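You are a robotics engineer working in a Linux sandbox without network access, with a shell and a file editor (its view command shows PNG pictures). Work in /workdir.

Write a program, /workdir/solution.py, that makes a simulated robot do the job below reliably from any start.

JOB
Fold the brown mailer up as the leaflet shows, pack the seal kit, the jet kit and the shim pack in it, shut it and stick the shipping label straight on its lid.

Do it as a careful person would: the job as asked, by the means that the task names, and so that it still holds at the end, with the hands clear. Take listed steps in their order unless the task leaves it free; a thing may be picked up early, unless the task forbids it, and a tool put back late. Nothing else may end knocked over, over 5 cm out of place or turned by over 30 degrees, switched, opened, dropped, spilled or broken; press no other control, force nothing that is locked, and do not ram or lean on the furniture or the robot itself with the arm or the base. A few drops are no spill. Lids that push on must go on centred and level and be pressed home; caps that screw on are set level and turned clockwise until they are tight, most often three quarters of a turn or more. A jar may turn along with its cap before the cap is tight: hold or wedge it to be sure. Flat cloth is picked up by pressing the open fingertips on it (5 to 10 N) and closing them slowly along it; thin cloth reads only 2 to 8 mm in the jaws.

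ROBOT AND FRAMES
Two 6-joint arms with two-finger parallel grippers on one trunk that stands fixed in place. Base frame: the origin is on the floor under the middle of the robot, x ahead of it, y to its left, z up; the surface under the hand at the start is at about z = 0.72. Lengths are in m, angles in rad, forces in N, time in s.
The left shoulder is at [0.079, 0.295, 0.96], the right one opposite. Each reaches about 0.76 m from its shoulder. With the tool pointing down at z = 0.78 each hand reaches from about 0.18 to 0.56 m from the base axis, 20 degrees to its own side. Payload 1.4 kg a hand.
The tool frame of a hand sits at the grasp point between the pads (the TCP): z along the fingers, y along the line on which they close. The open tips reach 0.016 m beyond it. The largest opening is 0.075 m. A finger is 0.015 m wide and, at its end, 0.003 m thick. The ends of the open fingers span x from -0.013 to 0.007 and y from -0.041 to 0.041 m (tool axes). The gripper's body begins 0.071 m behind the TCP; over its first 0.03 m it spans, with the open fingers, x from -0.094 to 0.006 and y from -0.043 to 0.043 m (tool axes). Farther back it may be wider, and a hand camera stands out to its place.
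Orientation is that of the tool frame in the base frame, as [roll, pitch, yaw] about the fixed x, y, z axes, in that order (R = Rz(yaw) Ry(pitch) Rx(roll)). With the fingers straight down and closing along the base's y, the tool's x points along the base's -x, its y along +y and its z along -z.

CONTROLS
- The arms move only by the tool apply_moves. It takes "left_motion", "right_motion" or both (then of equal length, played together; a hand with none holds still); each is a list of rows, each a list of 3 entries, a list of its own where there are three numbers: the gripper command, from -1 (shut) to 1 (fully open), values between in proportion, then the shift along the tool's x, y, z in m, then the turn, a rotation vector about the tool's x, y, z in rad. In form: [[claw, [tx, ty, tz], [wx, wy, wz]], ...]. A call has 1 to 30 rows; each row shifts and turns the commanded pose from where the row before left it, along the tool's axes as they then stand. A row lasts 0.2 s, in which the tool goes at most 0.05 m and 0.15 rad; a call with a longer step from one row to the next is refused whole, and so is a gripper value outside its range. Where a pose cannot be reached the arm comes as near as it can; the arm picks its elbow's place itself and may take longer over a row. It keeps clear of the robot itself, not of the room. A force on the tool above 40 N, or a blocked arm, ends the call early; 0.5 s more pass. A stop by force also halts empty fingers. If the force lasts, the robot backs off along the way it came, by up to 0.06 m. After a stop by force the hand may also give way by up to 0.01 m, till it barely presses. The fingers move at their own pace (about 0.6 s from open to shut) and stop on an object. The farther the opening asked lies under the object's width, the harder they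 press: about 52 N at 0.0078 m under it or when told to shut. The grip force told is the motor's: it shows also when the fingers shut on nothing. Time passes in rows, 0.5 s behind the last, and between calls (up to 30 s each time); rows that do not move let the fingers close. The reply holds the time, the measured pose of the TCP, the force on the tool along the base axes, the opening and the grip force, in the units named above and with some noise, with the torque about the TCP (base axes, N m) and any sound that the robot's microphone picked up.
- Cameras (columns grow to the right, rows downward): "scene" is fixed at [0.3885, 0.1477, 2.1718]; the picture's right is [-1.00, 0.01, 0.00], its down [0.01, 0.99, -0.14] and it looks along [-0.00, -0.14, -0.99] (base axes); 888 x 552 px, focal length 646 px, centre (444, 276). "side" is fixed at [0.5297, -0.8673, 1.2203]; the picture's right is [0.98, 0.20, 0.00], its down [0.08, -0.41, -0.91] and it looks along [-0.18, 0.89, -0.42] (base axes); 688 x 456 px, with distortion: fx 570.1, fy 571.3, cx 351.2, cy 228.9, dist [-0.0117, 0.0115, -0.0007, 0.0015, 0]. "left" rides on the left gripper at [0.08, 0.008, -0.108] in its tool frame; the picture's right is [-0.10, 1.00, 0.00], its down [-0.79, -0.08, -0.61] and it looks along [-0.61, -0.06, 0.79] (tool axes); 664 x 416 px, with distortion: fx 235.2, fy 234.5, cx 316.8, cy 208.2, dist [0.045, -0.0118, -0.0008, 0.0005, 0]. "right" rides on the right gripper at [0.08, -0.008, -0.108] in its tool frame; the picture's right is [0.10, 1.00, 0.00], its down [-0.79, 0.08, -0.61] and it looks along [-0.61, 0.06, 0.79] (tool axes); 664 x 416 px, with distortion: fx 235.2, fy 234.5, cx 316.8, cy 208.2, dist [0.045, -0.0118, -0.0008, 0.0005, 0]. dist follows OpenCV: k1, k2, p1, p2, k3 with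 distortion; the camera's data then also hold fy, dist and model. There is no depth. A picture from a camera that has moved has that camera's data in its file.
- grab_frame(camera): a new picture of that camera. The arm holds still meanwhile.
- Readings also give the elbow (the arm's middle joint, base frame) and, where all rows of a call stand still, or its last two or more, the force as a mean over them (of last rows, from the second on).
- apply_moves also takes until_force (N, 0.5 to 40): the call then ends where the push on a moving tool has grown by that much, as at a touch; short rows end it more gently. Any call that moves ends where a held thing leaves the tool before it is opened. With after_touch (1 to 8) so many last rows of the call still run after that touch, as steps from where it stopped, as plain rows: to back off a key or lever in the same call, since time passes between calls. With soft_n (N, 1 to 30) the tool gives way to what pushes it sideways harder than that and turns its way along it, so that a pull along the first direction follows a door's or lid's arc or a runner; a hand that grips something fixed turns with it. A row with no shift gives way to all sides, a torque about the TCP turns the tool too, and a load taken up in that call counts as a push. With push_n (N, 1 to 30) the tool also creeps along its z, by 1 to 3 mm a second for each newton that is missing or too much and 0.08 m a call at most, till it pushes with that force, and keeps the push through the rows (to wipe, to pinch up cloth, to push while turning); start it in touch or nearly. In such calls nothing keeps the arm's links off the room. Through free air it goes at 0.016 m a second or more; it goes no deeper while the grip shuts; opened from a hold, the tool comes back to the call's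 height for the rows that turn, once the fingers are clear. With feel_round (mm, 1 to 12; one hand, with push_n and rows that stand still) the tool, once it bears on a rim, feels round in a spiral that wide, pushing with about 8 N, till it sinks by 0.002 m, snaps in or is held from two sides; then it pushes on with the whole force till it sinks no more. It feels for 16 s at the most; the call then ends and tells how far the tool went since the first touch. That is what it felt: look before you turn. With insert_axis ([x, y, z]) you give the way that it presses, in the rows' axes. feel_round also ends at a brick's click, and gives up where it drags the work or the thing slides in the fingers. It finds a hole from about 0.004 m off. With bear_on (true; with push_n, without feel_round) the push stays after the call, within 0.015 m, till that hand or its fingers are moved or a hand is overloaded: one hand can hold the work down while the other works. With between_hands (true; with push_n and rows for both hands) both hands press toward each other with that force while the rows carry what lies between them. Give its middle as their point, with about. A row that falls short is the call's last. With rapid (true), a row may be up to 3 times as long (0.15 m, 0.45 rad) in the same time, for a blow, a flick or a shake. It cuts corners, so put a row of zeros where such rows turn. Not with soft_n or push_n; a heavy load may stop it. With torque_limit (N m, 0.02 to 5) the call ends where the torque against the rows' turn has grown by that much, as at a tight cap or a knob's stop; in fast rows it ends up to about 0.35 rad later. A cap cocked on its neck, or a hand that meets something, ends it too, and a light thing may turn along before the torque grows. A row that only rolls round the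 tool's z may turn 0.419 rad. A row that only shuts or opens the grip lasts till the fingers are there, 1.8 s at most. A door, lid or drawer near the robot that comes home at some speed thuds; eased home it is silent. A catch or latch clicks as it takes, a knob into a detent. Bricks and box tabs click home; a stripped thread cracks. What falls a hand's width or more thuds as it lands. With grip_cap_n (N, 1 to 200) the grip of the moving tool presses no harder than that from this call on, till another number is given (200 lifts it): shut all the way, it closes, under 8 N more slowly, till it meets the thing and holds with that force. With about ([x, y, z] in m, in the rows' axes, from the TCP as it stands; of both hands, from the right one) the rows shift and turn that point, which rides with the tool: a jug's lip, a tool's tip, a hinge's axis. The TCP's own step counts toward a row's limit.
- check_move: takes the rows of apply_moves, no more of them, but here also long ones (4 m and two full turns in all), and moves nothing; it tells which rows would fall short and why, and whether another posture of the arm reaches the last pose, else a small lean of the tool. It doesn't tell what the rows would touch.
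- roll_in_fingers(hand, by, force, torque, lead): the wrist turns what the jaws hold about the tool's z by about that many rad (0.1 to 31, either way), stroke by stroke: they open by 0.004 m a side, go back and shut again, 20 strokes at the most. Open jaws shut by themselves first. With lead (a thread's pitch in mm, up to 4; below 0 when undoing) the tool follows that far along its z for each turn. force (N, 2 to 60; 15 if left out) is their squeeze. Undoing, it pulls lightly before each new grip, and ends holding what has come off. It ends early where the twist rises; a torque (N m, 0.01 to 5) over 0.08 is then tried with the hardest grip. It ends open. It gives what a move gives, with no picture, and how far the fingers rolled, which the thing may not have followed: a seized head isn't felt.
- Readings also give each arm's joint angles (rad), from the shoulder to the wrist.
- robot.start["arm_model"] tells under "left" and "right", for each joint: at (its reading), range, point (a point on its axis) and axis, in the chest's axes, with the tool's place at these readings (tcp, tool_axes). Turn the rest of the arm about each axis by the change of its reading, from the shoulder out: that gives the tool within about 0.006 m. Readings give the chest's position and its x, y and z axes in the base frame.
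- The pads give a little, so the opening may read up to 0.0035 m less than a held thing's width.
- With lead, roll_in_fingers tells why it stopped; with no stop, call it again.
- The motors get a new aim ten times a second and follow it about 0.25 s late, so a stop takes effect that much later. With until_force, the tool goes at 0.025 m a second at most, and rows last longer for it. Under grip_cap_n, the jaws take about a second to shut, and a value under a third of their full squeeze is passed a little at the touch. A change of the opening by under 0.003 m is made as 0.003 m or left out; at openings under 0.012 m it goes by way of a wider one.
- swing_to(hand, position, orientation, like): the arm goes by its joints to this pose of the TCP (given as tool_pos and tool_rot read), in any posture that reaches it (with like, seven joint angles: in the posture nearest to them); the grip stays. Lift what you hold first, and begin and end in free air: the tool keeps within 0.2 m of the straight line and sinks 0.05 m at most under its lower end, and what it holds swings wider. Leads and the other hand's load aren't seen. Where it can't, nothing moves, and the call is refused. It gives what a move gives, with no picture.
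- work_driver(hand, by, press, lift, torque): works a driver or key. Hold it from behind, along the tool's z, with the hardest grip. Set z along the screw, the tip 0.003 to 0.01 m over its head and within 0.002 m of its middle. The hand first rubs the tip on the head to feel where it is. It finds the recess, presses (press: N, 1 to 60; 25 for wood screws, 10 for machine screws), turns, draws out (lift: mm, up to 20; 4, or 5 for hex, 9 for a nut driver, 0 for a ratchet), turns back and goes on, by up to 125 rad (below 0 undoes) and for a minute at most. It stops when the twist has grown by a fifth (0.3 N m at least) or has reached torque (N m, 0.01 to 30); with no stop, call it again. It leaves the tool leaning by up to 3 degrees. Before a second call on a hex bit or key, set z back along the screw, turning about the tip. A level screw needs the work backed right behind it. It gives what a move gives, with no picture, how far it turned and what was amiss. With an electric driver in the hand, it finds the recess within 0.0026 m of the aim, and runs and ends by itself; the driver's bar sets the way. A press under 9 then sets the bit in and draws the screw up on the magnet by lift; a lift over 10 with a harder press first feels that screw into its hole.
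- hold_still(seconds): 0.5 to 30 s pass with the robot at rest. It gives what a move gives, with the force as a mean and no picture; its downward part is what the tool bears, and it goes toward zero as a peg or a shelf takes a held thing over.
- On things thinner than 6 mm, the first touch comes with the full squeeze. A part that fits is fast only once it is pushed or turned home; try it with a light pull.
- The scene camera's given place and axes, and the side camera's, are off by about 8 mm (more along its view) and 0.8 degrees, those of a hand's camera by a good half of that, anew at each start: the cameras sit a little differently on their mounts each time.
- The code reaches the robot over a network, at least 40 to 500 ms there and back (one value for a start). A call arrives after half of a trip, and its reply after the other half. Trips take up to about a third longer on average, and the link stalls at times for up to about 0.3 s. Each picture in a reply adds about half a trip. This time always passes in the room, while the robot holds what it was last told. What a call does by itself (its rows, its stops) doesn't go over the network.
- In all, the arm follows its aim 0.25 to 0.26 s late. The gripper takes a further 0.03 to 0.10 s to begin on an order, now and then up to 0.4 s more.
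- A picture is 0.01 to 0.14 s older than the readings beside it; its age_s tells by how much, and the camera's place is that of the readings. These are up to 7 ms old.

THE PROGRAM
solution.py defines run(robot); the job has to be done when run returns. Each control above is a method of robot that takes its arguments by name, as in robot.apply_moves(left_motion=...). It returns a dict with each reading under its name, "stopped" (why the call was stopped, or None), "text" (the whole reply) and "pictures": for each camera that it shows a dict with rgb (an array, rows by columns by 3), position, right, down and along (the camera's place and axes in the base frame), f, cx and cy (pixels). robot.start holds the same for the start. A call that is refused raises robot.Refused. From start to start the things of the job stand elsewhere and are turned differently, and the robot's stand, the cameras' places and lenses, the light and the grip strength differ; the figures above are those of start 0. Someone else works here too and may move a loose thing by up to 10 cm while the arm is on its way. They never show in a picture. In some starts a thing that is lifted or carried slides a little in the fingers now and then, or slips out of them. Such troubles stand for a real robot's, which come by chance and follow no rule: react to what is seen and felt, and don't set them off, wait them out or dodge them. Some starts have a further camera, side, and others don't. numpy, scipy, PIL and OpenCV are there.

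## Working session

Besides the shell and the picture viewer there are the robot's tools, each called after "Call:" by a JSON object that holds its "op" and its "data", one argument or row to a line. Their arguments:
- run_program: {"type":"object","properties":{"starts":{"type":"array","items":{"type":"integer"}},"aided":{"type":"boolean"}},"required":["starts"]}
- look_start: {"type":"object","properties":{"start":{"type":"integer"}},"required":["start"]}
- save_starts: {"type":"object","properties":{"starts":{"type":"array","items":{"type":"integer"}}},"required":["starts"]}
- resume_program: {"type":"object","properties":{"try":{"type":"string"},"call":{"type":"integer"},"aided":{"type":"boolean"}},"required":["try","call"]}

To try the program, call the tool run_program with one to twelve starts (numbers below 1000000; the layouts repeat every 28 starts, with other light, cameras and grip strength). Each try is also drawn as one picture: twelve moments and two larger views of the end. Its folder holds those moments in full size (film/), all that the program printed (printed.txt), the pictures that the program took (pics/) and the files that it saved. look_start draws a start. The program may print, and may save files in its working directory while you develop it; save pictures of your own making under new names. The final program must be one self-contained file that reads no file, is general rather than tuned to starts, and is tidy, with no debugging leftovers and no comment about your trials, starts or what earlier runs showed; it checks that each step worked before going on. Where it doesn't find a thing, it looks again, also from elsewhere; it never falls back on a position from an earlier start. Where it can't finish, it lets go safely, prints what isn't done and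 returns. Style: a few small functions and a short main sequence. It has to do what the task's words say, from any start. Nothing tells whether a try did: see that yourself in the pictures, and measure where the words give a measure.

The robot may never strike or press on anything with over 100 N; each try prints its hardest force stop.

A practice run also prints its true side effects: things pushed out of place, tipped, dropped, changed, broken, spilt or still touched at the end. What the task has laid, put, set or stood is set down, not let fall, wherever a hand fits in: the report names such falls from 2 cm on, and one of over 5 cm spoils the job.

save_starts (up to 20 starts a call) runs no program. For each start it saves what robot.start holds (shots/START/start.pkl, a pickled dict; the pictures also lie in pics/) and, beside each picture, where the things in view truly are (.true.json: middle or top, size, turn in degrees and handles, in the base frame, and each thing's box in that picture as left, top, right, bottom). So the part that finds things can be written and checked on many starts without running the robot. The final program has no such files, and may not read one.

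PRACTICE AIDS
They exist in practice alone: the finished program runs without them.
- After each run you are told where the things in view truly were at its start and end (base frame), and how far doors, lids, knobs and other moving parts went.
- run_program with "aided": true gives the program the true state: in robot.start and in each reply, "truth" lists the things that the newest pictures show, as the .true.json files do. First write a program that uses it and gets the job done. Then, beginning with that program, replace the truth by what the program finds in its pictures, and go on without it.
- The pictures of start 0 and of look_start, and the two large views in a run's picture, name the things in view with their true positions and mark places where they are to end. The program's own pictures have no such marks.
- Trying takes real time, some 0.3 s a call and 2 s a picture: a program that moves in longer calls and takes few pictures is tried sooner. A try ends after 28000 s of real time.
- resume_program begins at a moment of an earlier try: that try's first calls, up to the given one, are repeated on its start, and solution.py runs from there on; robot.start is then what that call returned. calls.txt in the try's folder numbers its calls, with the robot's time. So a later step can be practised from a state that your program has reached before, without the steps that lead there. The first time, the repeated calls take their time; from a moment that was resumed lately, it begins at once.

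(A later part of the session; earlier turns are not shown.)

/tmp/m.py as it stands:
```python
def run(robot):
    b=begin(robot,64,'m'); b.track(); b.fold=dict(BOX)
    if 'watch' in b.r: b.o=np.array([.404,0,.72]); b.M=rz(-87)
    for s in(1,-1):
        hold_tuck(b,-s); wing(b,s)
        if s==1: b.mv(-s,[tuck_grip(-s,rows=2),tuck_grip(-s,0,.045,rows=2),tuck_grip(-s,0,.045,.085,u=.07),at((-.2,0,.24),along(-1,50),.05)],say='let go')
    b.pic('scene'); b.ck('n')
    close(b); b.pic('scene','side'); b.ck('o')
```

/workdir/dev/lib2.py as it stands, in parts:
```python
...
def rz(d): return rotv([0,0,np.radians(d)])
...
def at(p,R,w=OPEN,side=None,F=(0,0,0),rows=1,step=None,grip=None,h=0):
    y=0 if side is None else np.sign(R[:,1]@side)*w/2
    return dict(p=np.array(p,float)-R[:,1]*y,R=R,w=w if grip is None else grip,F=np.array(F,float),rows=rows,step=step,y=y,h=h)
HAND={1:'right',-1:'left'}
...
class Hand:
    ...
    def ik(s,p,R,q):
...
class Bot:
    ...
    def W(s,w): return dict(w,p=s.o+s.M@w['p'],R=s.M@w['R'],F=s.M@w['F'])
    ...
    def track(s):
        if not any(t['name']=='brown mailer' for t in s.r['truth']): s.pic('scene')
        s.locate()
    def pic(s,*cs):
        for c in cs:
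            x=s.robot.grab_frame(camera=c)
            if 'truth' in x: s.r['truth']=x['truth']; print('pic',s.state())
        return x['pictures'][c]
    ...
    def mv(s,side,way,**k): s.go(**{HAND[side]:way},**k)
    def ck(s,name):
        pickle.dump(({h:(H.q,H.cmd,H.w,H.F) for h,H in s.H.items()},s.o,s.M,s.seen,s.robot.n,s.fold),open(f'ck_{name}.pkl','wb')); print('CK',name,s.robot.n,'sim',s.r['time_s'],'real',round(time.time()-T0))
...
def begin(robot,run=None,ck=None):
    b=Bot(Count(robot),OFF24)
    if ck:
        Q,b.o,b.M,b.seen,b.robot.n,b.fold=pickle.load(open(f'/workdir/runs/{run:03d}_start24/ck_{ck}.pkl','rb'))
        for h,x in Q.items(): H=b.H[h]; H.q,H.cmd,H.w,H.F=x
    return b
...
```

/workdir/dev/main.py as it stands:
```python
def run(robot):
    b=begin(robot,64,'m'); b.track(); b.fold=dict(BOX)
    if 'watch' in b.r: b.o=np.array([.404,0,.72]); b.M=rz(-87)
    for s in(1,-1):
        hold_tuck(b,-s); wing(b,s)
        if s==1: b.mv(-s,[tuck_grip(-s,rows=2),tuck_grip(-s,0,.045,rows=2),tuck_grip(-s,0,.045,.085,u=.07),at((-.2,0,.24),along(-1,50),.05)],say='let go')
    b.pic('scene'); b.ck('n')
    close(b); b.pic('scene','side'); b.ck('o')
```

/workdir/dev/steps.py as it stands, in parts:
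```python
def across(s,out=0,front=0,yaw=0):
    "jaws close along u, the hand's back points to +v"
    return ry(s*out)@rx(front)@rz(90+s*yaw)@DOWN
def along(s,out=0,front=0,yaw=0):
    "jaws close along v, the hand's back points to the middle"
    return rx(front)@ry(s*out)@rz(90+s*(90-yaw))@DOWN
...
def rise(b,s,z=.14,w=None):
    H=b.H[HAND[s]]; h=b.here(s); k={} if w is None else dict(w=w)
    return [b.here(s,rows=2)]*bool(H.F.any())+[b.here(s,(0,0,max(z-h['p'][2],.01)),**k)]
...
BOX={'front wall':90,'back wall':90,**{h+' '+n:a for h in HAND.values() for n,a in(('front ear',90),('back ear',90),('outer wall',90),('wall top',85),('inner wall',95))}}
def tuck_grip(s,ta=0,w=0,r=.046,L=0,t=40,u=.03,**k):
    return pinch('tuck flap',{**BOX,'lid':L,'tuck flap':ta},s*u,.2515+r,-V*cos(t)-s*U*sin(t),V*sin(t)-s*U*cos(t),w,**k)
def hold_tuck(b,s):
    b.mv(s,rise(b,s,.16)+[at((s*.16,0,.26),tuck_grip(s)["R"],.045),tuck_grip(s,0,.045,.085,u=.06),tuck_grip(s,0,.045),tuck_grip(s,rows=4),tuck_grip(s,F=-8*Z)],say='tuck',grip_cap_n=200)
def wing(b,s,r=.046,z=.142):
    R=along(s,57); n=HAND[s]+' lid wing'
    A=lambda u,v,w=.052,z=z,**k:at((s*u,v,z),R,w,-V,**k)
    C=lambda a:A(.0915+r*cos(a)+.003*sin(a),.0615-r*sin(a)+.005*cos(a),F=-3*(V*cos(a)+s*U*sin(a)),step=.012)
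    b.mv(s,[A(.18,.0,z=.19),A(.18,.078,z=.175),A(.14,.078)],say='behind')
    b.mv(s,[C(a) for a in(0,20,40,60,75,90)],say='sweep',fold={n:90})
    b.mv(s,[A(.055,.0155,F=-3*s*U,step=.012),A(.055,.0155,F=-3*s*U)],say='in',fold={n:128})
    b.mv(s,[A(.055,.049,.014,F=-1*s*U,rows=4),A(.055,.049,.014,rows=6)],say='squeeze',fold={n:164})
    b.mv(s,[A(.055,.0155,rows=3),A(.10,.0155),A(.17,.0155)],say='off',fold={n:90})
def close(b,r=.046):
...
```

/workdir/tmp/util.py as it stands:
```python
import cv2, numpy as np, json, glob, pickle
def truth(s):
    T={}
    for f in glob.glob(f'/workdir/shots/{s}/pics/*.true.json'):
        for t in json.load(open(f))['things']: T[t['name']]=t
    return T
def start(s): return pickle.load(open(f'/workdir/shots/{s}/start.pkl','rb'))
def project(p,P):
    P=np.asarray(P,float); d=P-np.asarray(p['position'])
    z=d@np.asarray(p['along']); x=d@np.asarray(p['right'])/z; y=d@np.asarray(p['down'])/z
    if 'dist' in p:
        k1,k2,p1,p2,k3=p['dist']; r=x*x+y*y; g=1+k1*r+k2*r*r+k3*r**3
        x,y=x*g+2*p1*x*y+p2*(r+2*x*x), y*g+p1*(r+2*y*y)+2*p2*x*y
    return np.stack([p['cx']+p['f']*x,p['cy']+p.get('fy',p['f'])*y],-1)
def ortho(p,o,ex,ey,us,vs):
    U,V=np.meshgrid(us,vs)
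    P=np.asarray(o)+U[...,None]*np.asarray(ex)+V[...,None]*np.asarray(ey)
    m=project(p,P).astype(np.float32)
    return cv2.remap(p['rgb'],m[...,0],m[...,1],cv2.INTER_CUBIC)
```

Call:
{"op": "resume_program", "data": {
  "try": "064_start24",
  "call": 127,
  "aided": true
}}

```text
start 24: the program ran to its end; ended at 394 s after 24 calls; force stops 0; side effects: none; picture: runs/065_start24/film.png
truly, at the start (base frame, m): brown mailer middle [0.377, -0.019, 0.721], turned -99.0 degrees; seal kit middle [0.435, 0.419, 0.74], turned -98.0 degrees; brown mailer inside top [0.381, -0.02, 0.723], turned -99.0 degrees; jet kit middle [0.593, 0.397, 0.74], turned -98.0 degrees; shim pack middle [0.514, 0.408, 0.74], turned -98.0 degrees; shipping label middle [0.529, -0.328, 0.795], turned -68.0 degrees; label feeder middle [0.564, -0.314, 0.757], turned -68.0 degrees; brown mailer right inner wall middle [0.344, -0.233, 0.721], turned to 0.0 degrees (shut 90.0, open 0.0); brown mailer right wall top middle [0.35, -0.195, 0.721], turned to 0.0 degrees (shut 90.0, open 0.0); brown mailer right outer wall middle [0.356, -0.157, 0.721], turned to 0.0 degrees (shut 90.0, open 0.0); brown mailer right back ear middle [0.452, -0.16, 0.721], turned to 0.0 degrees (shut 90.0, open 0.0); brown mailer right lid wing middle [0.55, -0.166, 0.721], turned to 0.0 degrees (shut 90.0, open 0.0); brown mailer right front ear middle [0.263, -0.131, 0.721], turned to -0.0 degrees (shut 90.0, open 0.0); parts order board middle [0.512, 0.398, 0.734], turned 172.0 degrees; brown mailer left inner wall middle [0.41, 0.194, 0.721], turned to 0.0 degrees (shut 90.0, open 0.0)
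truly, at the end (base frame, m): brown mailer middle [0.275, -0.104, 0.783], turned -40.0 degrees; seal kit middle [0.435, 0.419, 0.74], turned -98.0 degrees; brown mailer inside top [0.276, -0.103, 0.779], turned -40.0 degrees; jet kit middle [0.593, 0.397, 0.74], turned -98.0 degrees; shim pack middle [0.514, 0.408, 0.74], turned -98.0 degrees; shipping label middle [0.529, -0.328, 0.795], turned -68.0 degrees; brown mailer front wall middle [0.298, -0.077, 0.844], turned to 91.0 degrees (shut 90.0, open 0.0); brown mailer left front ear middle [0.221, -0.013, 0.816], turned to 89.6 degrees (shut 90.0, open 0.0); brown mailer left wall top middle [0.245, 0.015, 0.783], turned to 86.1 degrees (shut 90.0, open 0.0); brown mailer left inner wall middle [0.225, -0.014, 0.783], turned to 93.3 degrees (shut 90.0, open 0.0); brown mailer left outer wall middle [0.219, -0.01, 0.783], turned to 89.6 degrees (shut 90.0, open 0.0); brown mailer right wall top middle [0.398, -0.114, 0.783], turned to 77.7 degrees (shut 90.0, open 0.0); brown mailer right inner wall middle [0.373, -0.138, 0.783], turned to 101.6 degrees (shut 90.0, open 0.0); brown mailer back wall middle [0.298, -0.077, 0.722], turned to 90.2 degrees (shut 90.0, open 0.0); brown mailer tuck flap middle [0.419, 0.065, 0.732], turned to 0.9 degrees (shut 90.0, open 0.0); brown mailer lid middle [0.36, -0.004, 0.726], turned to 3.8 degrees (shut 90.0, open 0.0)
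truly, parts that move: brown mailer right inner wall turns from 90 (shut) to 0 (open) degrees: 0 at the start, 0 to 101.6 on the way, 101.6 at the end; brown mailer right wall top turns from 90 (shut) to 0 (open) degrees: 0 at the start, 0 to 79.2 on the way, 77.7 at the end; brown mailer right outer wall turns from 90 (shut) to 0 (open) degrees: 0 at the start, 0 to 90.3 on the way, 89.7 at the end; brown mailer right back ear turns from 90 (shut) to 0 (open) degrees: 0 at the start, 0 to 0 on the way, 0 at the end; brown mailer right lid wing turns from 90 (shut) to 0 (open) degrees: 0 at the start, -1.4 to 152.3 on the way, 83.3 at the end; brown mailer right front ear turns from 90 (shut) to 0 (open) degrees: -0 at the start, -0 to 90 on the way, 89.6 at the end; brown mailer left inner wall turns from 90 (shut) to 0 (open) degrees: 0 at the start, 0 to 111.4 on the way, 93.3 at the end; brown mailer left outer wall turns from 90 (shut) to 0 (open) degrees: 89 at the start, 89 to 90.4 on the way, 89.6 at the end
tuck l -32,62,239 e -2,0,2 F 0,3,9 w2 M-0,-1,2/0/0
behind r 141,103,138 e 1,-1,-4 F 1,3,-1 w52 M-0,-1,2/0/0
sweep r 91,38,141 e -3,-3,-1 F 3,3,-1 w52 M-1,-2,2/-1/0 rlw=100 tf=-2
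in r 49,35,143 e -6,-6,1 F 2,3,-0 w52 M-1,-2,2/-1/0 rlw=137
squeeze r 49,50,142 e -6,-6,0 F -2,-3,1 w34 M5,-11,7/5/5 rlw=152 tf=2
off r 170,39,143 e -0,-3,1 F -3,-4,-0 w52 M1,-17,9/2/7 tf=5 rlw=84
let go l -198,0,240 e 2,0,0 F 1,1,1 w50 M1,-19,1/1/0 tf=1
tuck r 32,74,253 e 2,13,15 F 1,3,11 w0 M-13,-18,10/1/8
behind l -140,105,146 e 0,1,4 F -1,2,1 w53 M-13,-18,11/1/9
sweep l -85,39,146 e 9,-2,4 F -2,1,0 w53 M29,-62,16/23/13 tf=-3 LID=-3
in l -44,38,150 e 11,-3,8 F -1,-0,0 w53 M114,-126,34/36/32
squeeze l -51,55,145 e 4,-1,3 F 0,-0,1 w14 M114,-126,34/36/32
off l -169,41,143 e 1,-1,1 F 1,-4,-0 w52 M114,-127,34/36/33
pic M114,-127,34/36/33
CK n 141 sim 375.7 real 180
turn r 40,7,164 e 10,-10,-39 F -1,1,3 w0 M83,-85,63/35/90
open r 14,-38,134 e 14,-15,-28 F 0,1,-2 w30 M86,-96,63/39/90 LID=0
down r 5,-52,132 e 5,15,17 F 2,2,5 w30 l -144,57,178 e 1,-1,1 F 0,-2,-2 w0 M81,-106,64/40/91 F=91
land l -33,25,82 e -8,-12,-14 F -1,-1,1 w0 M81,-106,64/40/91 tf=1
tuck in r -8,-31,129 e -8,23,33 F 1,-1,8 w30 l -39,17,73 e -14,-20,-23 F -0,-1,-0 w0 M71,-95,77/40/103 LID=11
enter r -22,-17,138 e -22,45,77 F 2,-1,17 w29 l -48,5,51 e -23,-26,-35 F 1,5,-2 w0 M65,-86,83/40/110 LID=18
shut r 23,-93,138 e 3,-1,-2 F -0,1,-1 w30 l -68,-8,16 e -43,-35,-58 F -1,0,0 w0 M98,-134,63/47/90 LID=4
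off l -25,26,150 e -0,-2,-4 F -0,-2,-2 w0 M98,-134,63/47/90
pic M98,-134,63/47/90
pic M98,-134,63/47/90
CK o 151 sim 394.0 real 216
```

View /workdir/runs/065_start24/film.png

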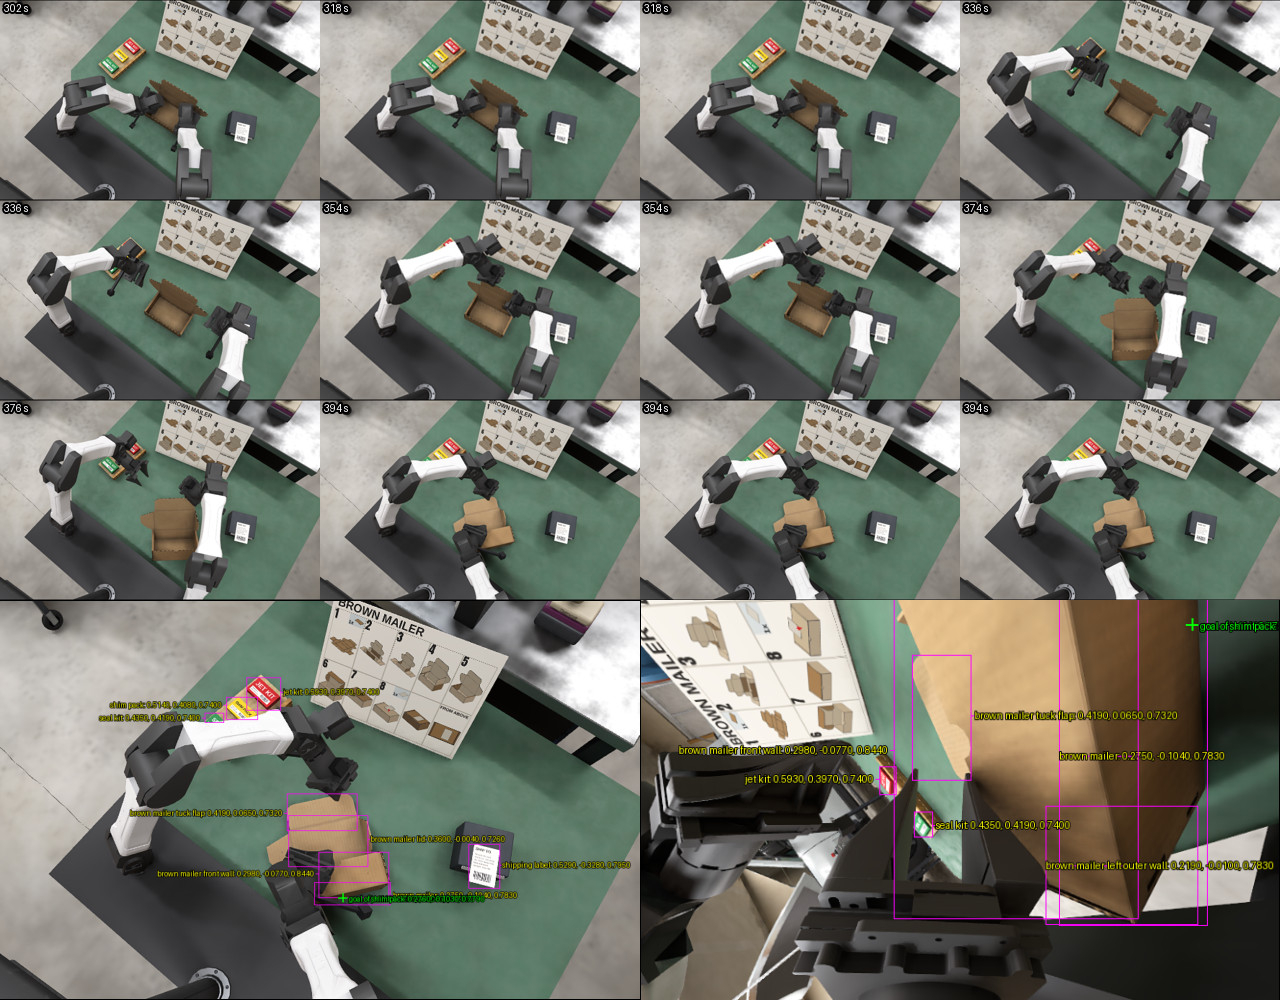

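```bash
cd /workdir
cat >> dev/steps.py <<'E'
def pack(b,name,u):
    t=[t for t in b.r['truth'] if t['name']==name][0]; w=t['size'][1]; c=np.array(t['centre'])-.003*Z
    H=b.H['left']; yaw=(t['yaw']+90)%180-90
    for tilt in(0,8,16,24):
        R=rz(yaw-90)@across(1,-tilt*np.sign(yaw)*1,32)
        if H.ik(c+.06*Z,R,H.q)[1]<1e-4 and H.ik(c,R,H.q)[1]<1e-4 and H.ik(c+[.015,0,0],R,H.q)[1]<1e-4: break
    print(name,tilt)
    b.mv(-1,[at(c+.1*Z,R,w+.022),at(c+.02*Z,R,w+.022),at(c,R,w+.022,step=.01),at(c,R,0,rows=6)],world=True,say='grip',grip_cap_n=15)
    s=np.sign(u); P=across(1,-8*s,32)
    b.mv(-1,[at(c+.03*Z,R,0,step=.015),at(c+.1*Z,R,0),b.W(at((-.15,-.003,.115),P,0)),b.W(at((u,-.003,.105),P,0))],world=True,say='over')
    z=.012 if s else .016
    b.mv(-1,[at((u,-.003,.035),P,0,step=.02),at((u,-.003,z),P,0,step=.008),at((u,-.003,z),P,0,rows=2),at((u,-.003,z),P,w+.007,rows=4)],say='down')
    b.mv(-1,[at((u,-.003,.04),P,w+.007,step=.015),at((u,-.003,.11),P,w+.007),at((-.17,-.003,.12),P,w+.007)],say='up')
    b.pic('scene'); t=[t for t in b.r['truth'] if t['name']==name]
    if t: print(name,b.M.T@(t[0]['centre']-b.o),t[0]['yaw'],t[0]['tilt'])
E
dev/mk <<'E'
def run(robot):
    b=begin(robot,64,'m'); b.track(); b.fold=dict(BOX); b.pic('scene')
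    if 'watch' in b.r: b.o=np.array([.404,0,.72]); b.M=rz(-87)
    for n,u in(('seal kit',.054),('jet kit',-.055),('shim pack',0)): pack(b,n,u)
    b.ck('p')
E
python3 -c "
import sys; sys.path.insert(0,'tmp')
from util import *
for n in('seal kit','parts order board','label feeder','shipping label'): print(truth(24)[n])"
```

```text
grip l/24 fing:parts o=10@17
down l/13 fing:rwt=4@10 fing:riw=2@10
up l/11 fing:rwt=2@0 fing:riw=2@0
grip l/23 fing:parts o=10@16
down l/13 fing:lfe=4@10 fing:lwt=3@10 fing:liw=1@10
grip l/23 fing:parts o=10@16
mock time 53 calls 12
{'name': 'seal kit', 'centre': [0.435, 0.419, 0.74], 'size': [0.09, 0.052, 0.016], 'yaw': -98.0, 'tilt': 0, 'foot_top_z': [0.732, 0.748], 'box': [254, 204, 293, 233]}
{'name': 'parts order board', 'centre': [0.512, 0.398, 0.734], 'size': [0.24, 0.13, 0.028], 'yaw': 172.0, 'tilt': 0, 'foot_top_z': [0.72, 0.748], 'box': [224, 191, 300, 280]}
{'name': 'label feeder', 'centre': [0.564, -0.314, 0.757], 'size': [0.12, 0.118, 0.075], 'yaw': -68.0, 'tilt': 0, 'foot_top_z': [0.72, 0.795], 'box': [-36, 256, -12, 288]}
{'name': 'shipping label', 'centre': [0.529, -0.328, 0.795], 'size': [0.06, 0.09, 0.0], 'yaw': -68.0, 'tilt': 0, 'foot_top_z': [0.794, 0.796]}
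```

```bash
cd /workdir && sed -i 's/P=across(1,-8\*s,32)/P=across(1,-12*s,32)/' dev/steps.py && cp dev/main.py /tmp/m.py && dev/mk < /tmp/m.py
```

```text
grip l/24 fing:parts o=10@17
grip l/23 fing:parts o=10@16
down l/13 fing:liw=5@10
grip l/23 fing:parts o=10@16
mock time 53 calls 12
```

Call:
{"op": "resume_program", "data": {
  "try": "064_start24",
  "call": 127,
  "aided": true
}}

```text
start 24: the program ran to its end; ended at 393 s after 16 calls; force stops 0; side effects: jet kit was let fall 5 cm into its place; picture: runs/066_start24/film.png
truly, at the start (base frame, m): brown mailer middle [0.377, -0.019, 0.721], turned -99.0 degrees; seal kit middle [0.435, 0.419, 0.74], turned -98.0 degrees; brown mailer inside top [0.381, -0.02, 0.723], turned -99.0 degrees; jet kit middle [0.593, 0.397, 0.74], turned -98.0 degrees; shim pack middle [0.514, 0.408, 0.74], turned -98.0 degrees; shipping label middle [0.529, -0.328, 0.795], turned -68.0 degrees; label feeder middle [0.564, -0.314, 0.757], turned -68.0 degrees; brown mailer right inner wall middle [0.344, -0.233, 0.721], turned to 0.0 degrees (shut 90.0, open 0.0); brown mailer right wall top middle [0.35, -0.195, 0.721], turned to 0.0 degrees (shut 90.0, open 0.0); brown mailer right outer wall middle [0.356, -0.157, 0.721], turned to 0.0 degrees (shut 90.0, open 0.0); brown mailer right back ear middle [0.452, -0.16, 0.721], turned to 0.0 degrees (shut 90.0, open 0.0); brown mailer right lid wing middle [0.55, -0.166, 0.721], turned to 0.0 degrees (shut 90.0, open 0.0); brown mailer right front ear middle [0.263, -0.131, 0.721], turned to -0.0 degrees (shut 90.0, open 0.0); parts order board middle [0.512, 0.398, 0.734], turned 172.0 degrees; brown mailer left inner wall middle [0.41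, 0.194, 0.721], turned to 0.0 degrees (shut 90.0, open 0.0)
truly, at the end (base frame, m): brown mailer middle [0.395, -0.054, 0.721], turned -84.0 degrees; seal kit middle [0.401, -0.116, 0.731], turned -174.0 degrees; brown mailer inside top [0.399, -0.053, 0.723], turned -84.0 degrees; jet kit middle [0.417, 0.079, 0.728], turned -174.0 degrees; shim pack middle [0.514, 0.408, 0.74], turned -98.0 degrees; shipping label middle [0.529, -0.328, 0.795], turned -68.0 degrees; brown mailer right lid wing middle [0.471, -0.165, 0.853], turned to -1.4 degrees (shut 90.0, open 0.0); brown mailer right wall top middle [0.406, -0.153, 0.793], turned to 77.7 degrees (shut 90.0, open 0.0); brown mailer left lid wing middle [0.445, 0.071, 0.853], turned to -1.3 degrees (shut 90.0, open 0.0); brown mailer right outer wall middle [0.406, -0.157, 0.757], turned to 89.7 degrees (shut 90.0, open 0.0); brown mailer right back ear middle [0.44, -0.15, 0.756], turned to 89.6 degrees (shut 90.0, open 0.0); brown mailer right inner wall middle [0.406, -0.15, 0.759], turned to 101.5 degrees (shut 90.0, open 0.0); brown mailer left wall top middle [0.384, 0.046, 0.793], turned to 85.5 degrees (shut 90.0, open 0.0); brown mailer left outer wall middle [0.384, 0.049, 0.757], turned to 89.6 degrees (shut 90.0, open 0.0); brown mailer lid middle [0.457, -0.047, 0.852], turned to -0.5 degrees (shut 90.0, open 0.0); brown mailer left back ear middle [0.418, 0.049, 0.756], turned to 89.6 degrees (shut 90.0, open 0.0)
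truly, parts that move: brown mailer right inner wall turns from 90 (shut) to 0 (open) degrees: 0 at the start, 0 to 101.5 on the way, 101.5 at the end; brown mailer right wall top turns from 90 (shut) to 0 (open) degrees: 0 at the start, 0 to 77.7 on the way, 77.7 at the end; brown mailer right outer wall turns from 90 (shut) to 0 (open) degrees: 0 at the start, 0 to 89.7 on the way, 89.7 at the end; brown mailer right back ear turns from 90 (shut) to 0 (open) degrees: 0 at the start, 0 to 89.6 on the way, 89.6 at the end; brown mailer right lid wing turns from 90 (shut) to 0 (open) degrees: 0 at the start, -1.4 to 0 on the way, -1.4 at the end; brown mailer right front ear turns from 90 (shut) to 0 (open) degrees: -0 at the start, -0 to -0 on the way, -0 at the end; brown mailer left inner wall turns from 90 (shut) to 0 (open) degrees: 0 at the start, 0 to 93.9 on the way, 93.9 at the end; brown mailer left lid wing turns from 90 (shut) to 0 (open) degrees: 0.1 at the start, -1.3 to 0.7 on the way, -1.3 at the end
pic M0,0,1/0/0
seal kit 0
grip l -414,52,20 e 2,-1,3 F -0,-1,0 w51 M0,0,1/0/0
over l 55,-6,105 e 1,-3,0 F -6,-4,0 w51 M0,0,1/0/0
down l 56,-4,16 e 2,-1,4 F -2,-1,2 w59 M0,0,1/0/0
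up l -168,-4,120 e 2,-1,-0 F 3,4,0 w59 M0,0,1/0/0
pic M0,0,1/0/0
seal kit [0.0571 0.     0.011 ] -176.0 0
jet kit 0
grip l -383,209,18 e 3,-0,1 F 0,2,-0 w49 M0,0,1/0/0
over l -77,-12,97 e -22,-9,-8 F -10,-4,-3 w49 M80,-13,2/3/0
down l -65,7,51 e -10,10,39 F -7,-6,18 w56 M86,-7,1/4/0 lbe=91
up l -167,-3,120 e 3,-0,-0 F 0,-1,-1 w57 M87,-8,1/5/0
pic M87,-8,1/5/0
jet kit [-0.0711  0.0187  0.008 ] -178.0 0
shim pack 0
grip l -399,133,29 e 1,2,12 F 0,-1,4 w0 M87,-7,1/5/0
over l -1,-3,107 e -1,-0,2 F -6,-3,-0 w0 M86,-6,1/5/0
down l 12,4,28 e 12,7,12 F 0,-0,1 w52 M58,-10,1/4/0
up l -166,-3,120 e 4,-0,-0 F 3,5,0 w52 M54,-12,1/3/0
pic M54,-12,1/3/0
shim pack [-0.4007  0.1311  0.02  ] -98.0 0
CK p 143 sim 392.9 real 97
```

View /workdir/runs/066_start24/film.png

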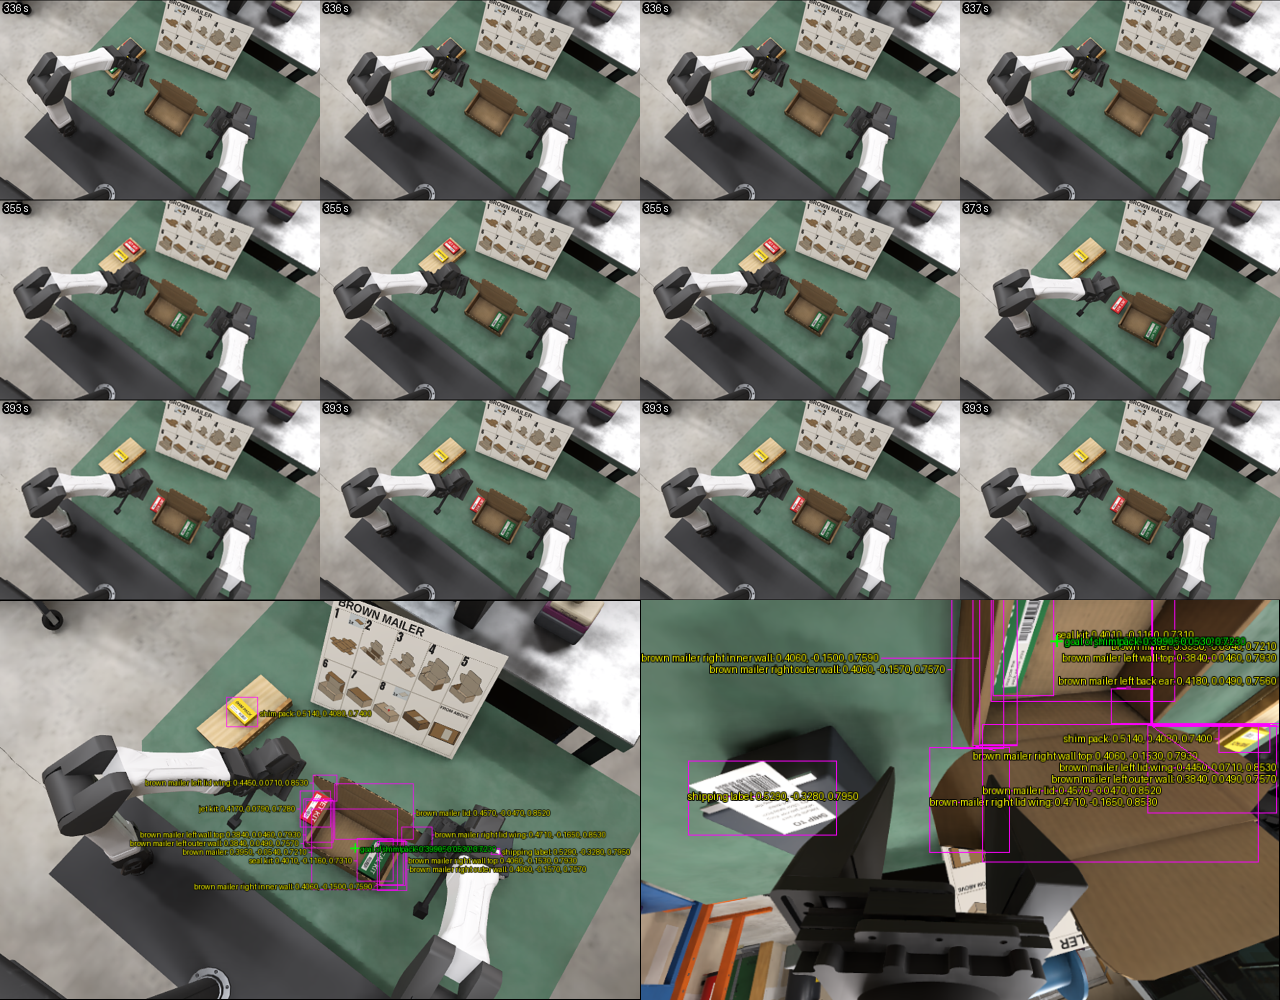

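```bash
cd /workdir && python3 - <<'E'
s=open('dev/steps.py').read()
s=s.replace("b.mv(-1,[at(c+.1*Z,R,w+.022),at(c+.02*Z,R,w+.022),at(c,R,w+.022,step=.01),at(c,R,0,rows=6)]","b.mv(-1,[b.W(at((-.25,-.02,.12),across(1,0,32),w+.022)),at(c+.09*Z,R,w+.022),at(c+.03*Z,R,w+.022,step=.02),at(c+.03*Z,R,w+.022,rows=2),at(c,R,w+.022,step=.01),at(c,R,0,rows=6)]")
s=s.replace("b.W(at((-.15,-.003,.115),P,0)),b.W(at((u,-.003,.105),P,0))]","b.W(at((-.25,-.02,.115),P,0)),b.W(at((u,-.003,.105),P,0)),b.W(at((u,-.003,.105),P,0,rows=2))]")
open('dev/steps.py','w').write(s)
E
cp dev/main.py /tmp/m.py && dev/mk < /tmp/m.py
```

```text
grip l/30 fing:parts o=10@23
grip l/29 fing:parts o=10@22
down l/13 fing:liw=5@10
grip l/29 fing:parts o=10@22
mock time 60 calls 12
```

Call:
{"op": "resume_program", "data": {
  "try": "064_start24",
  "call": 127,
  "aided": true
}}

```text
start 24: the program ran to its end; ended at 403 s after 16 calls; force stops 0; side effects: none; picture: runs/067_start24/film.png
truly, at the start (base frame, m): brown mailer middle [0.377, -0.019, 0.721], turned -99.0 degrees; seal kit middle [0.435, 0.419, 0.74], turned -98.0 degrees; brown mailer inside top [0.381, -0.02, 0.723], turned -99.0 degrees; jet kit middle [0.593, 0.397, 0.74], turned -98.0 degrees; shim pack middle [0.514, 0.408, 0.74], turned -98.0 degrees; shipping label middle [0.529, -0.328, 0.795], turned -68.0 degrees; label feeder middle [0.564, -0.314, 0.757], turned -68.0 degrees; brown mailer right inner wall middle [0.344, -0.233, 0.721], turned to 0.0 degrees (shut 90.0, open 0.0); brown mailer right wall top middle [0.35, -0.195, 0.721], turned to 0.0 degrees (shut 90.0, open 0.0); brown mailer right outer wall middle [0.356, -0.157, 0.721], turned to 0.0 degrees (shut 90.0, open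 0.0); brown mailer right back ear middle [0.452, -0.16, 0.721], turned to 0.0 degrees (shut 90.0, open 0.0); brown mailer right lid wing middle [0.55, -0.166, 0.721], turned to 0.0 degrees (shut 90.0, open 0.0); brown mailer right front ear middle [0.263, -0.131, 0.721], turned to -0.0 degrees (shut 90.0, open 0.0); parts order board middle [0.512, 0.398, 0.734], turned 172.0 degrees; brown mailer left inner wall middle [0.41, 0.194, 0.721], turned to 0.0 degrees (shut 90.0, open 0.0)
truly, at the end (base frame, m): brown mailer middle [0.404, 0.001, 0.721], turned -87.0 degrees; seal kit middle [0.435, 0.42, 0.74], turned -99.0 degrees; brown mailer inside top [0.408, 0.001, 0.723], turned -87.0 degrees; jet kit middle [0.407, 0.056, 0.731], turned -177.0 degrees; shim pack middle [0.514, 0.408, 0.74], turned -98.0 degrees; shipping label middle [0.529, -0.328, 0.795], turned -68.0 degrees; brown mailer left lid wing middle [0.459, 0.123, 0.853], turned to 0.1 degrees (shut 90.0, open 0.0); brown mailer left wall top middle [0.398, 0.101, 0.793], turned to 86.2 degrees (shut 90.0, open 0.0); brown mailer right lid wing middle [0.474, -0.114, 0.853], turned to -1.4 degrees (shut 90.0, open 0.0); brown mailer left outer wall middle [0.398, 0.104, 0.757], turned to 89.6 degrees (shut 90.0, open 0.0); brown mailer left inner wall middle [0.398, 0.097, 0.758], turned to 93.2 degrees (shut 90.0, open 0.0); brown mailer right wall top middle [0.41, -0.099, 0.793], turned to 77.7 degrees (shut 90.0, open 0.0); brown mailer left back ear middle [0.432, 0.103, 0.756], turned to 89.6 degrees (shut 90.0, open 0.0); brown mailer right outer wall middle [0.41, -0.102, 0.757], turned to 89.7 degrees (shut 90.0, open 0.0); brown mailer right back ear middle [0.444, -0.097, 0.756],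 turned to 89.6 degrees (shut 90.0, open 0.0); brown mailer right inner wall middle [0.41, -0.095, 0.759], turned to 101.5 degrees (shut 90.0, open 0.0)
truly, parts that move: brown mailer right inner wall turns from 90 (shut) to 0 (open) degrees: 0 at the start, 0 to 101.5 on the way, 101.5 at the end; brown mailer right wall top turns from 90 (shut) to 0 (open) degrees: 0 at the start, 0 to 77.7 on the way, 77.7 at the end; brown mailer right outer wall turns from 90 (shut) to 0 (open) degrees: 0 at the start, 0 to 89.7 on the way, 89.7 at the end; brown mailer right back ear turns from 90 (shut) to 0 (open) degrees: 0 at the start, 0 to 89.6 on the way, 89.6 at the end; brown mailer right lid wing turns from 90 (shut) to 0 (open) degrees: 0 at the start, -1.4 to 0 on the way, -1.4 at the end; brown mailer right front ear turns from 90 (shut) to 0 (open) degrees: -0 at the start, -0 to -0 on the way, -0 at the end; brown mailer left inner wall turns from 90 (shut) to 0 (open) degrees: 0 at the start, 0 to 93.2 on the way, 93.2 at the end; brown mailer left lid wing turns from 90 (shut) to 0 (open) degrees: 0.1 at the start, 0.1 to 0.1 on the way, 0.1 at the end
pic M0,0,1/0/0
seal kit 0
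grip l -417,53,28 e -1,-0,11 F -0,-2,4 w0 M0,0,1/0/0
over l 56,-3,108 e 2,-0,3 F -2,-1,0 w0 M0,0,1/0/0
down l 56,-3,15 e 2,-0,3 F 1,0,1 w59 M0,0,1/0/0
up l -167,-4,120 e 3,-1,-0 F 2,2,-3 w59 M0,0,1/0/0
pic M0,0,1/0/0
seal kit [-0.4168  0.0529  0.02  ] -99.0 0
jet kit 0
grip l -382,210,20 e 3,0,3 F -0,-1,1 w49 M0,0,1/0/0
over l -55,-6,105 e 0,-3,0 F -2,-0,-2 w49 M0,0,1/0/0
down l -52,-3,17 e 3,0,5 F -1,-1,2 w57 M0,0,1/0/0
up l -168,-4,120 e 2,-1,-0 F 3,2,-1 w57 M0,0,1/0/0
pic M0,0,1/0/0
jet kit [-0.0537  0.0068  0.011 ] -177.0 0
shim pack 0
grip l -399,132,29 e 2,1,12 F 1,-2,3 w0 M0,0,1/0/0
over l 2,-3,107 e 2,0,2 F -3,-1,-0 w0 M0,0,1/0/0
down l 3,-2,18 e 3,1,2 F -0,-0,1 w52 M0,0,1/0/0
up l -167,-2,121 e 3,1,1 F 3,3,-1 w52 M0,0,1/0/0
pic M0,0,1/0/0
shim pack [-0.4007  0.1311  0.02  ] -98.0 0
CK p 143 sim 403.1 real 89
```

```bash
cd /workdir && python3 - <<'E'
s=open('dev/steps.py').read()
s=s.replace("at(c,R,w+.022,step=.01),at(c,R,0,rows=6)]","at(c,R,w+.022,step=.01),at(c-.002*Z,R,w+.022,rows=3),at(c-.002*Z,R,0,rows=6)]")
open('dev/steps.py','w').write(s)
E
cp dev/main.py /tmp/m.py && dev/mk < /tmp/m.py
```

```text
grip l/33 fing:parts o=8@26
grip l/32 fing:parts o=8@25
down l/13 fing:liw=5@10
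grip l/32 fing:parts o=8@25
mock time 64 calls 15
```

Call:
{"op": "resume_program", "data": {
  "try": "064_start24",
  "call": 127,
  "aided": true
}}

```text
start 24: the program ran to its end; ended at 404 s after 19 calls; force stops 0; side effects: none; picture: runs/068_start24/film.png
truly, at the start (base frame, m): brown mailer middle [0.377, -0.019, 0.721], turned -99.0 degrees; seal kit middle [0.435, 0.419, 0.74], turned -98.0 degrees; brown mailer inside top [0.381, -0.02, 0.723], turned -99.0 degrees; jet kit middle [0.593, 0.397, 0.74], turned -98.0 degrees; shim pack middle [0.514, 0.408, 0.74], turned -98.0 degrees; shipping label middle [0.529, -0.328, 0.795], turned -68.0 degrees; label feeder middle [0.564, -0.314, 0.757], turned -68.0 degrees; brown mailer right inner wall middle [0.344, -0.233, 0.721], turned to 0.0 degrees (shut 90.0, open 0.0); brown mailer right wall top middle [0.35, -0.195, 0.721], turned to 0.0 degrees (shut 90.0, open 0.0); brown mailer right outer wall middle [0.356, -0.157, 0.721], turned to 0.0 degrees (shut 90.0, open 0.0); brown mailer right back ear middle [0.452, -0.16, 0.721], turned to 0.0 degrees (shut 90.0, open 0.0); brown mailer right lid wing middle [0.55, -0.166, 0.721], turned to 0.0 degrees (shut 90.0, open 0.0); brown mailer right front ear middle [0.263, -0.131, 0.721], turned to -0.0 degrees (shut 90.0, open 0.0); parts order board middle [0.512, 0.398, 0.734], turned 172.0 degrees; brown mailer left inner wall middle [0.41, 0.194, 0.721], turned to 0.0 degrees (shut 90.0, open 0.0)
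truly, at the end (base frame, m): brown mailer middle [0.404, 0.001, 0.721], turned -87.0 degrees; seal kit middle [0.435, 0.42, 0.74], turned -98.0 degrees; brown mailer inside top [0.408, 0.002, 0.723], turned -87.0 degrees; jet kit middle [0.407, 0.056, 0.731], turned -177.0 degrees; shim pack middle [0.406, 0.001, 0.731], turned -177.0 degrees; shipping label middle [0.529, -0.328, 0.795], turned -68.0 degrees; brown mailer left lid wing middle [0.459, 0.123, 0.853], turned to 0.1 degrees (shut 90.0, open 0.0); brown mailer left wall top middle [0.398, 0.101, 0.793], turned to 86.2 degrees (shut 90.0, open 0.0); brown mailer right lid wing middle [0.474, -0.113, 0.853], turned to -1.4 degrees (shut 90.0, open 0.0); brown mailer left outer wall middle [0.398, 0.105, 0.757], turned to 89.6 degrees (shut 90.0, open 0.0); brown mailer left inner wall middle [0.398, 0.098, 0.758], turned to 93.2 degrees (shut 90.0, open 0.0); brown mailer left back ear middle [0.432, 0.103, 0.756], turned to 89.6 degrees (shut 90.0, open 0.0); brown mailer right wall top middle [0.41, -0.099, 0.793], turned to 77.7 degrees (shut 90.0, open 0.0); brown mailer right outer wall middle [0.41, -0.102, 0.757], turned to 89.7 degrees (shut 90.0, open 0.0); brown mailer right back ear middle [0.444, -0.097, 0.756], turned to 89.6 degrees (shut 90.0, open 0.0); brown mailer right inner wall middle [0.41, -0.095, 0.759], turned to 101.5 degrees (shut 90.0, open 0.0)
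truly, parts that move: brown mailer right inner wall turns from 90 (shut) to 0 (open) degrees: 0 at the start, 0 to 101.5 on the way, 101.5 at the end; brown mailer right wall top turns from 90 (shut) to 0 (open) degrees: 0 at the start, 0 to 77.7 on the way, 77.7 at the end; brown mailer right outer wall turns from 90 (shut) to 0 (open) degrees: 0 at the start, 0 to 89.7 on the way, 89.7 at the end; brown mailer right back ear turns from 90 (shut) to 0 (open) degrees: 0 at the start, 0 to 89.6 on the way, 89.6 at the end; brown mailer right lid wing turns from 90 (shut) to 0 (open) degrees: 0 at the start, -1.4 to 0 on the way, -1.4 at the end; brown mailer right front ear turns from 90 (shut) to 0 (open) degrees: -0 at the start, -0 to -0 on the way, -0 at the end; brown mailer left inner wall turns from 90 (shut) to 0 (open) degrees: 0 at the start, 0 to 93.2 on the way, 93.2 at the end; brown mailer left lid wing turns from 90 (shut) to 0 (open) degrees: 0.1 at the start, 0.1 to 0.1 on the way, 0.1 at the end
pic M0,0,1/0/0
seal kit 0
grip l -417,54,28 e -1,1,13 F 1,-2,6 w1 M0,0,1/0/0
over l 54,-3,108 e 0,-0,3 F -2,-1,1 w1 M0,0,1/0/0
down l 55,-4,14 e 1,-1,2 F -1,-1,0 w59 M0,0,1/0/0
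up l -167,-3,120 e 3,0,0 F 1,1,1 w59 M0,0,1/0/0
pic M0,0,1/0/0
seal kit [-0.4168  0.0529  0.02  ] -98.0 0
jet kit 0
grip l -382,209,17 e 3,-0,2 F -0,-3,0 w49 M0,0,1/0/0
over l -54,-5,105 e 1,-2,0 F -2,-2,-0 w49 M0,0,1/0/0
down l -54,-4,14 e 1,-1,2 F -1,-1,1 w57 M0,0,1/0/0
up l -169,-3,120 e 1,0,-0 F 3,3,0 w57 M0,0,1/0/0
pic M0,0,1/0/0
jet kit [-0.0538  0.0058  0.011 ] -176.0 0
shim pack 0
grip l -398,130,16 e 3,-1,1 F -0,-0,0 w44 M0,0,1/0/0
over l -1,-6,103 e -1,-3,-2 F -1,-1,-0 w44 M0,0,1/0/0
down l 2,-4,16 e 2,-1,0 F 0,1,1 w52 M0,0,1/0/0
up l -168,-2,119 e 2,1,-1 F 2,3,-0 w52 M0,0,1/0/0
pic M0,0,1/0/0
shim pack [0.0001 0.002  0.011 ] -177.0 0
CK p 146 sim 404.1 real 116
```

```bash
cd /workdir && python3 - <<'E'
s=open('dev/steps.py').read()
s=s.replace("""b.mv(s,[A(.055,.049,.014,F=-1*s*U,rows=4),A(.055,.049,.014,rows=6)],say='squeeze',fold={n:164})""",
"""W=np.linspace(.052,.012,9); S=lambda w,**k:A(.055,np.interp(w,[.012,.04,.052],[.063,.063,.0675])-w,w,**k)
    b.mv(s,[S(w) for w in W[1:]]+[S(W[-1],rows=6)],say='squeeze',fold={n:164},grip_cap_n=200)""")
s=s.replace("""b.mv(s,[A(.055,.0155,rows=3),A(.10,.0155),A(.17,.0155)],say='off',fold={n:90})""","""b.mv(s,[S(w) for w in W[-2::-2]]+[A(.055,.0155),A(.10,.0155,step=.015),A(.17,.0155)],say='off',fold={n:90})""")
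s=s.replace("tuck_grip(s,0,.045),tuck_grip(s,rows=4)","tuck_grip(s,0,.045,rows=4),tuck_grip(s,rows=4)")
s=s.replace("b.mv(s,rise(b,s,.16)+[at((s*.16,0,.26)","b.track(); b.mv(s,rise(b,s,.16)+[at((s*.16,0,.26)")
s=s.replace("tuck_grip(s,F=-8*Z)],say='tuck',grip_cap_n=200)","tuck_grip(s,F=-8*Z)],say='tuck',grip_cap_n=200)\n    if 'watch' not in b.r and b.r[HAND[s]+'_grip_width']<.001: raise RuntimeError('missed')")
open('dev/steps.py','w').write(s)
E
dev/mk <<'E'
def run(robot):
    b=begin(robot,68,'p'); b.track(); b.fold=dict(BOX)
    if 'watch' in b.r: b.o=np.array([.404,0,.72]); b.M=rz(-87); b.track=lambda:0
    for s in(1,-1):
        hold_tuck(b,-s); wing(b,s)
        if s==1: b.mv(-s,[tuck_grip(-s,rows=2),tuck_grip(-s,0,.045,rows=2),tuck_grip(-s,0,.045,.085,u=.07),at((-.2,0,.24),along(-1,50),.05)],say='let go')
    b.pic('scene'); b.ck('n')
    close(b); b.pic('scene','side'); b.ck('o')
E
```

```text
tuck l/29 fing:tf=0@24
in r/5 fing:lid=5@0 fing:rlw=5@0 fing:tf=5@2 body:tf=5@4
squeeze r/14 fing:lid=0@3 fing:tf=0@3 fing:rlw=-1@7 body:tf=4@1
off r/11 fing:lid=0@0 fing:tf=0@0 fing:rlw=0@0 body:tf=4@0
let go l/11 fing:tf=0@0
tuck r/18 fing:tf=0@13
in l/5 fing:lid=5@0 fing:llw=5@0 fing:tf=5@2 body:tf=5@4
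squeeze l/14 fing:lid=0@3 fing:tf=0@3 fing:llw=-1@7 body:tf=4@1
off l/11 fing:lid=0@0 fing:tf=0@0 fing:llw=0@0 body:tf=4@0
turn r/16 fing:tf=-1@9
open r/7 fing:tf=-1@2
mock time 65 calls 21
```

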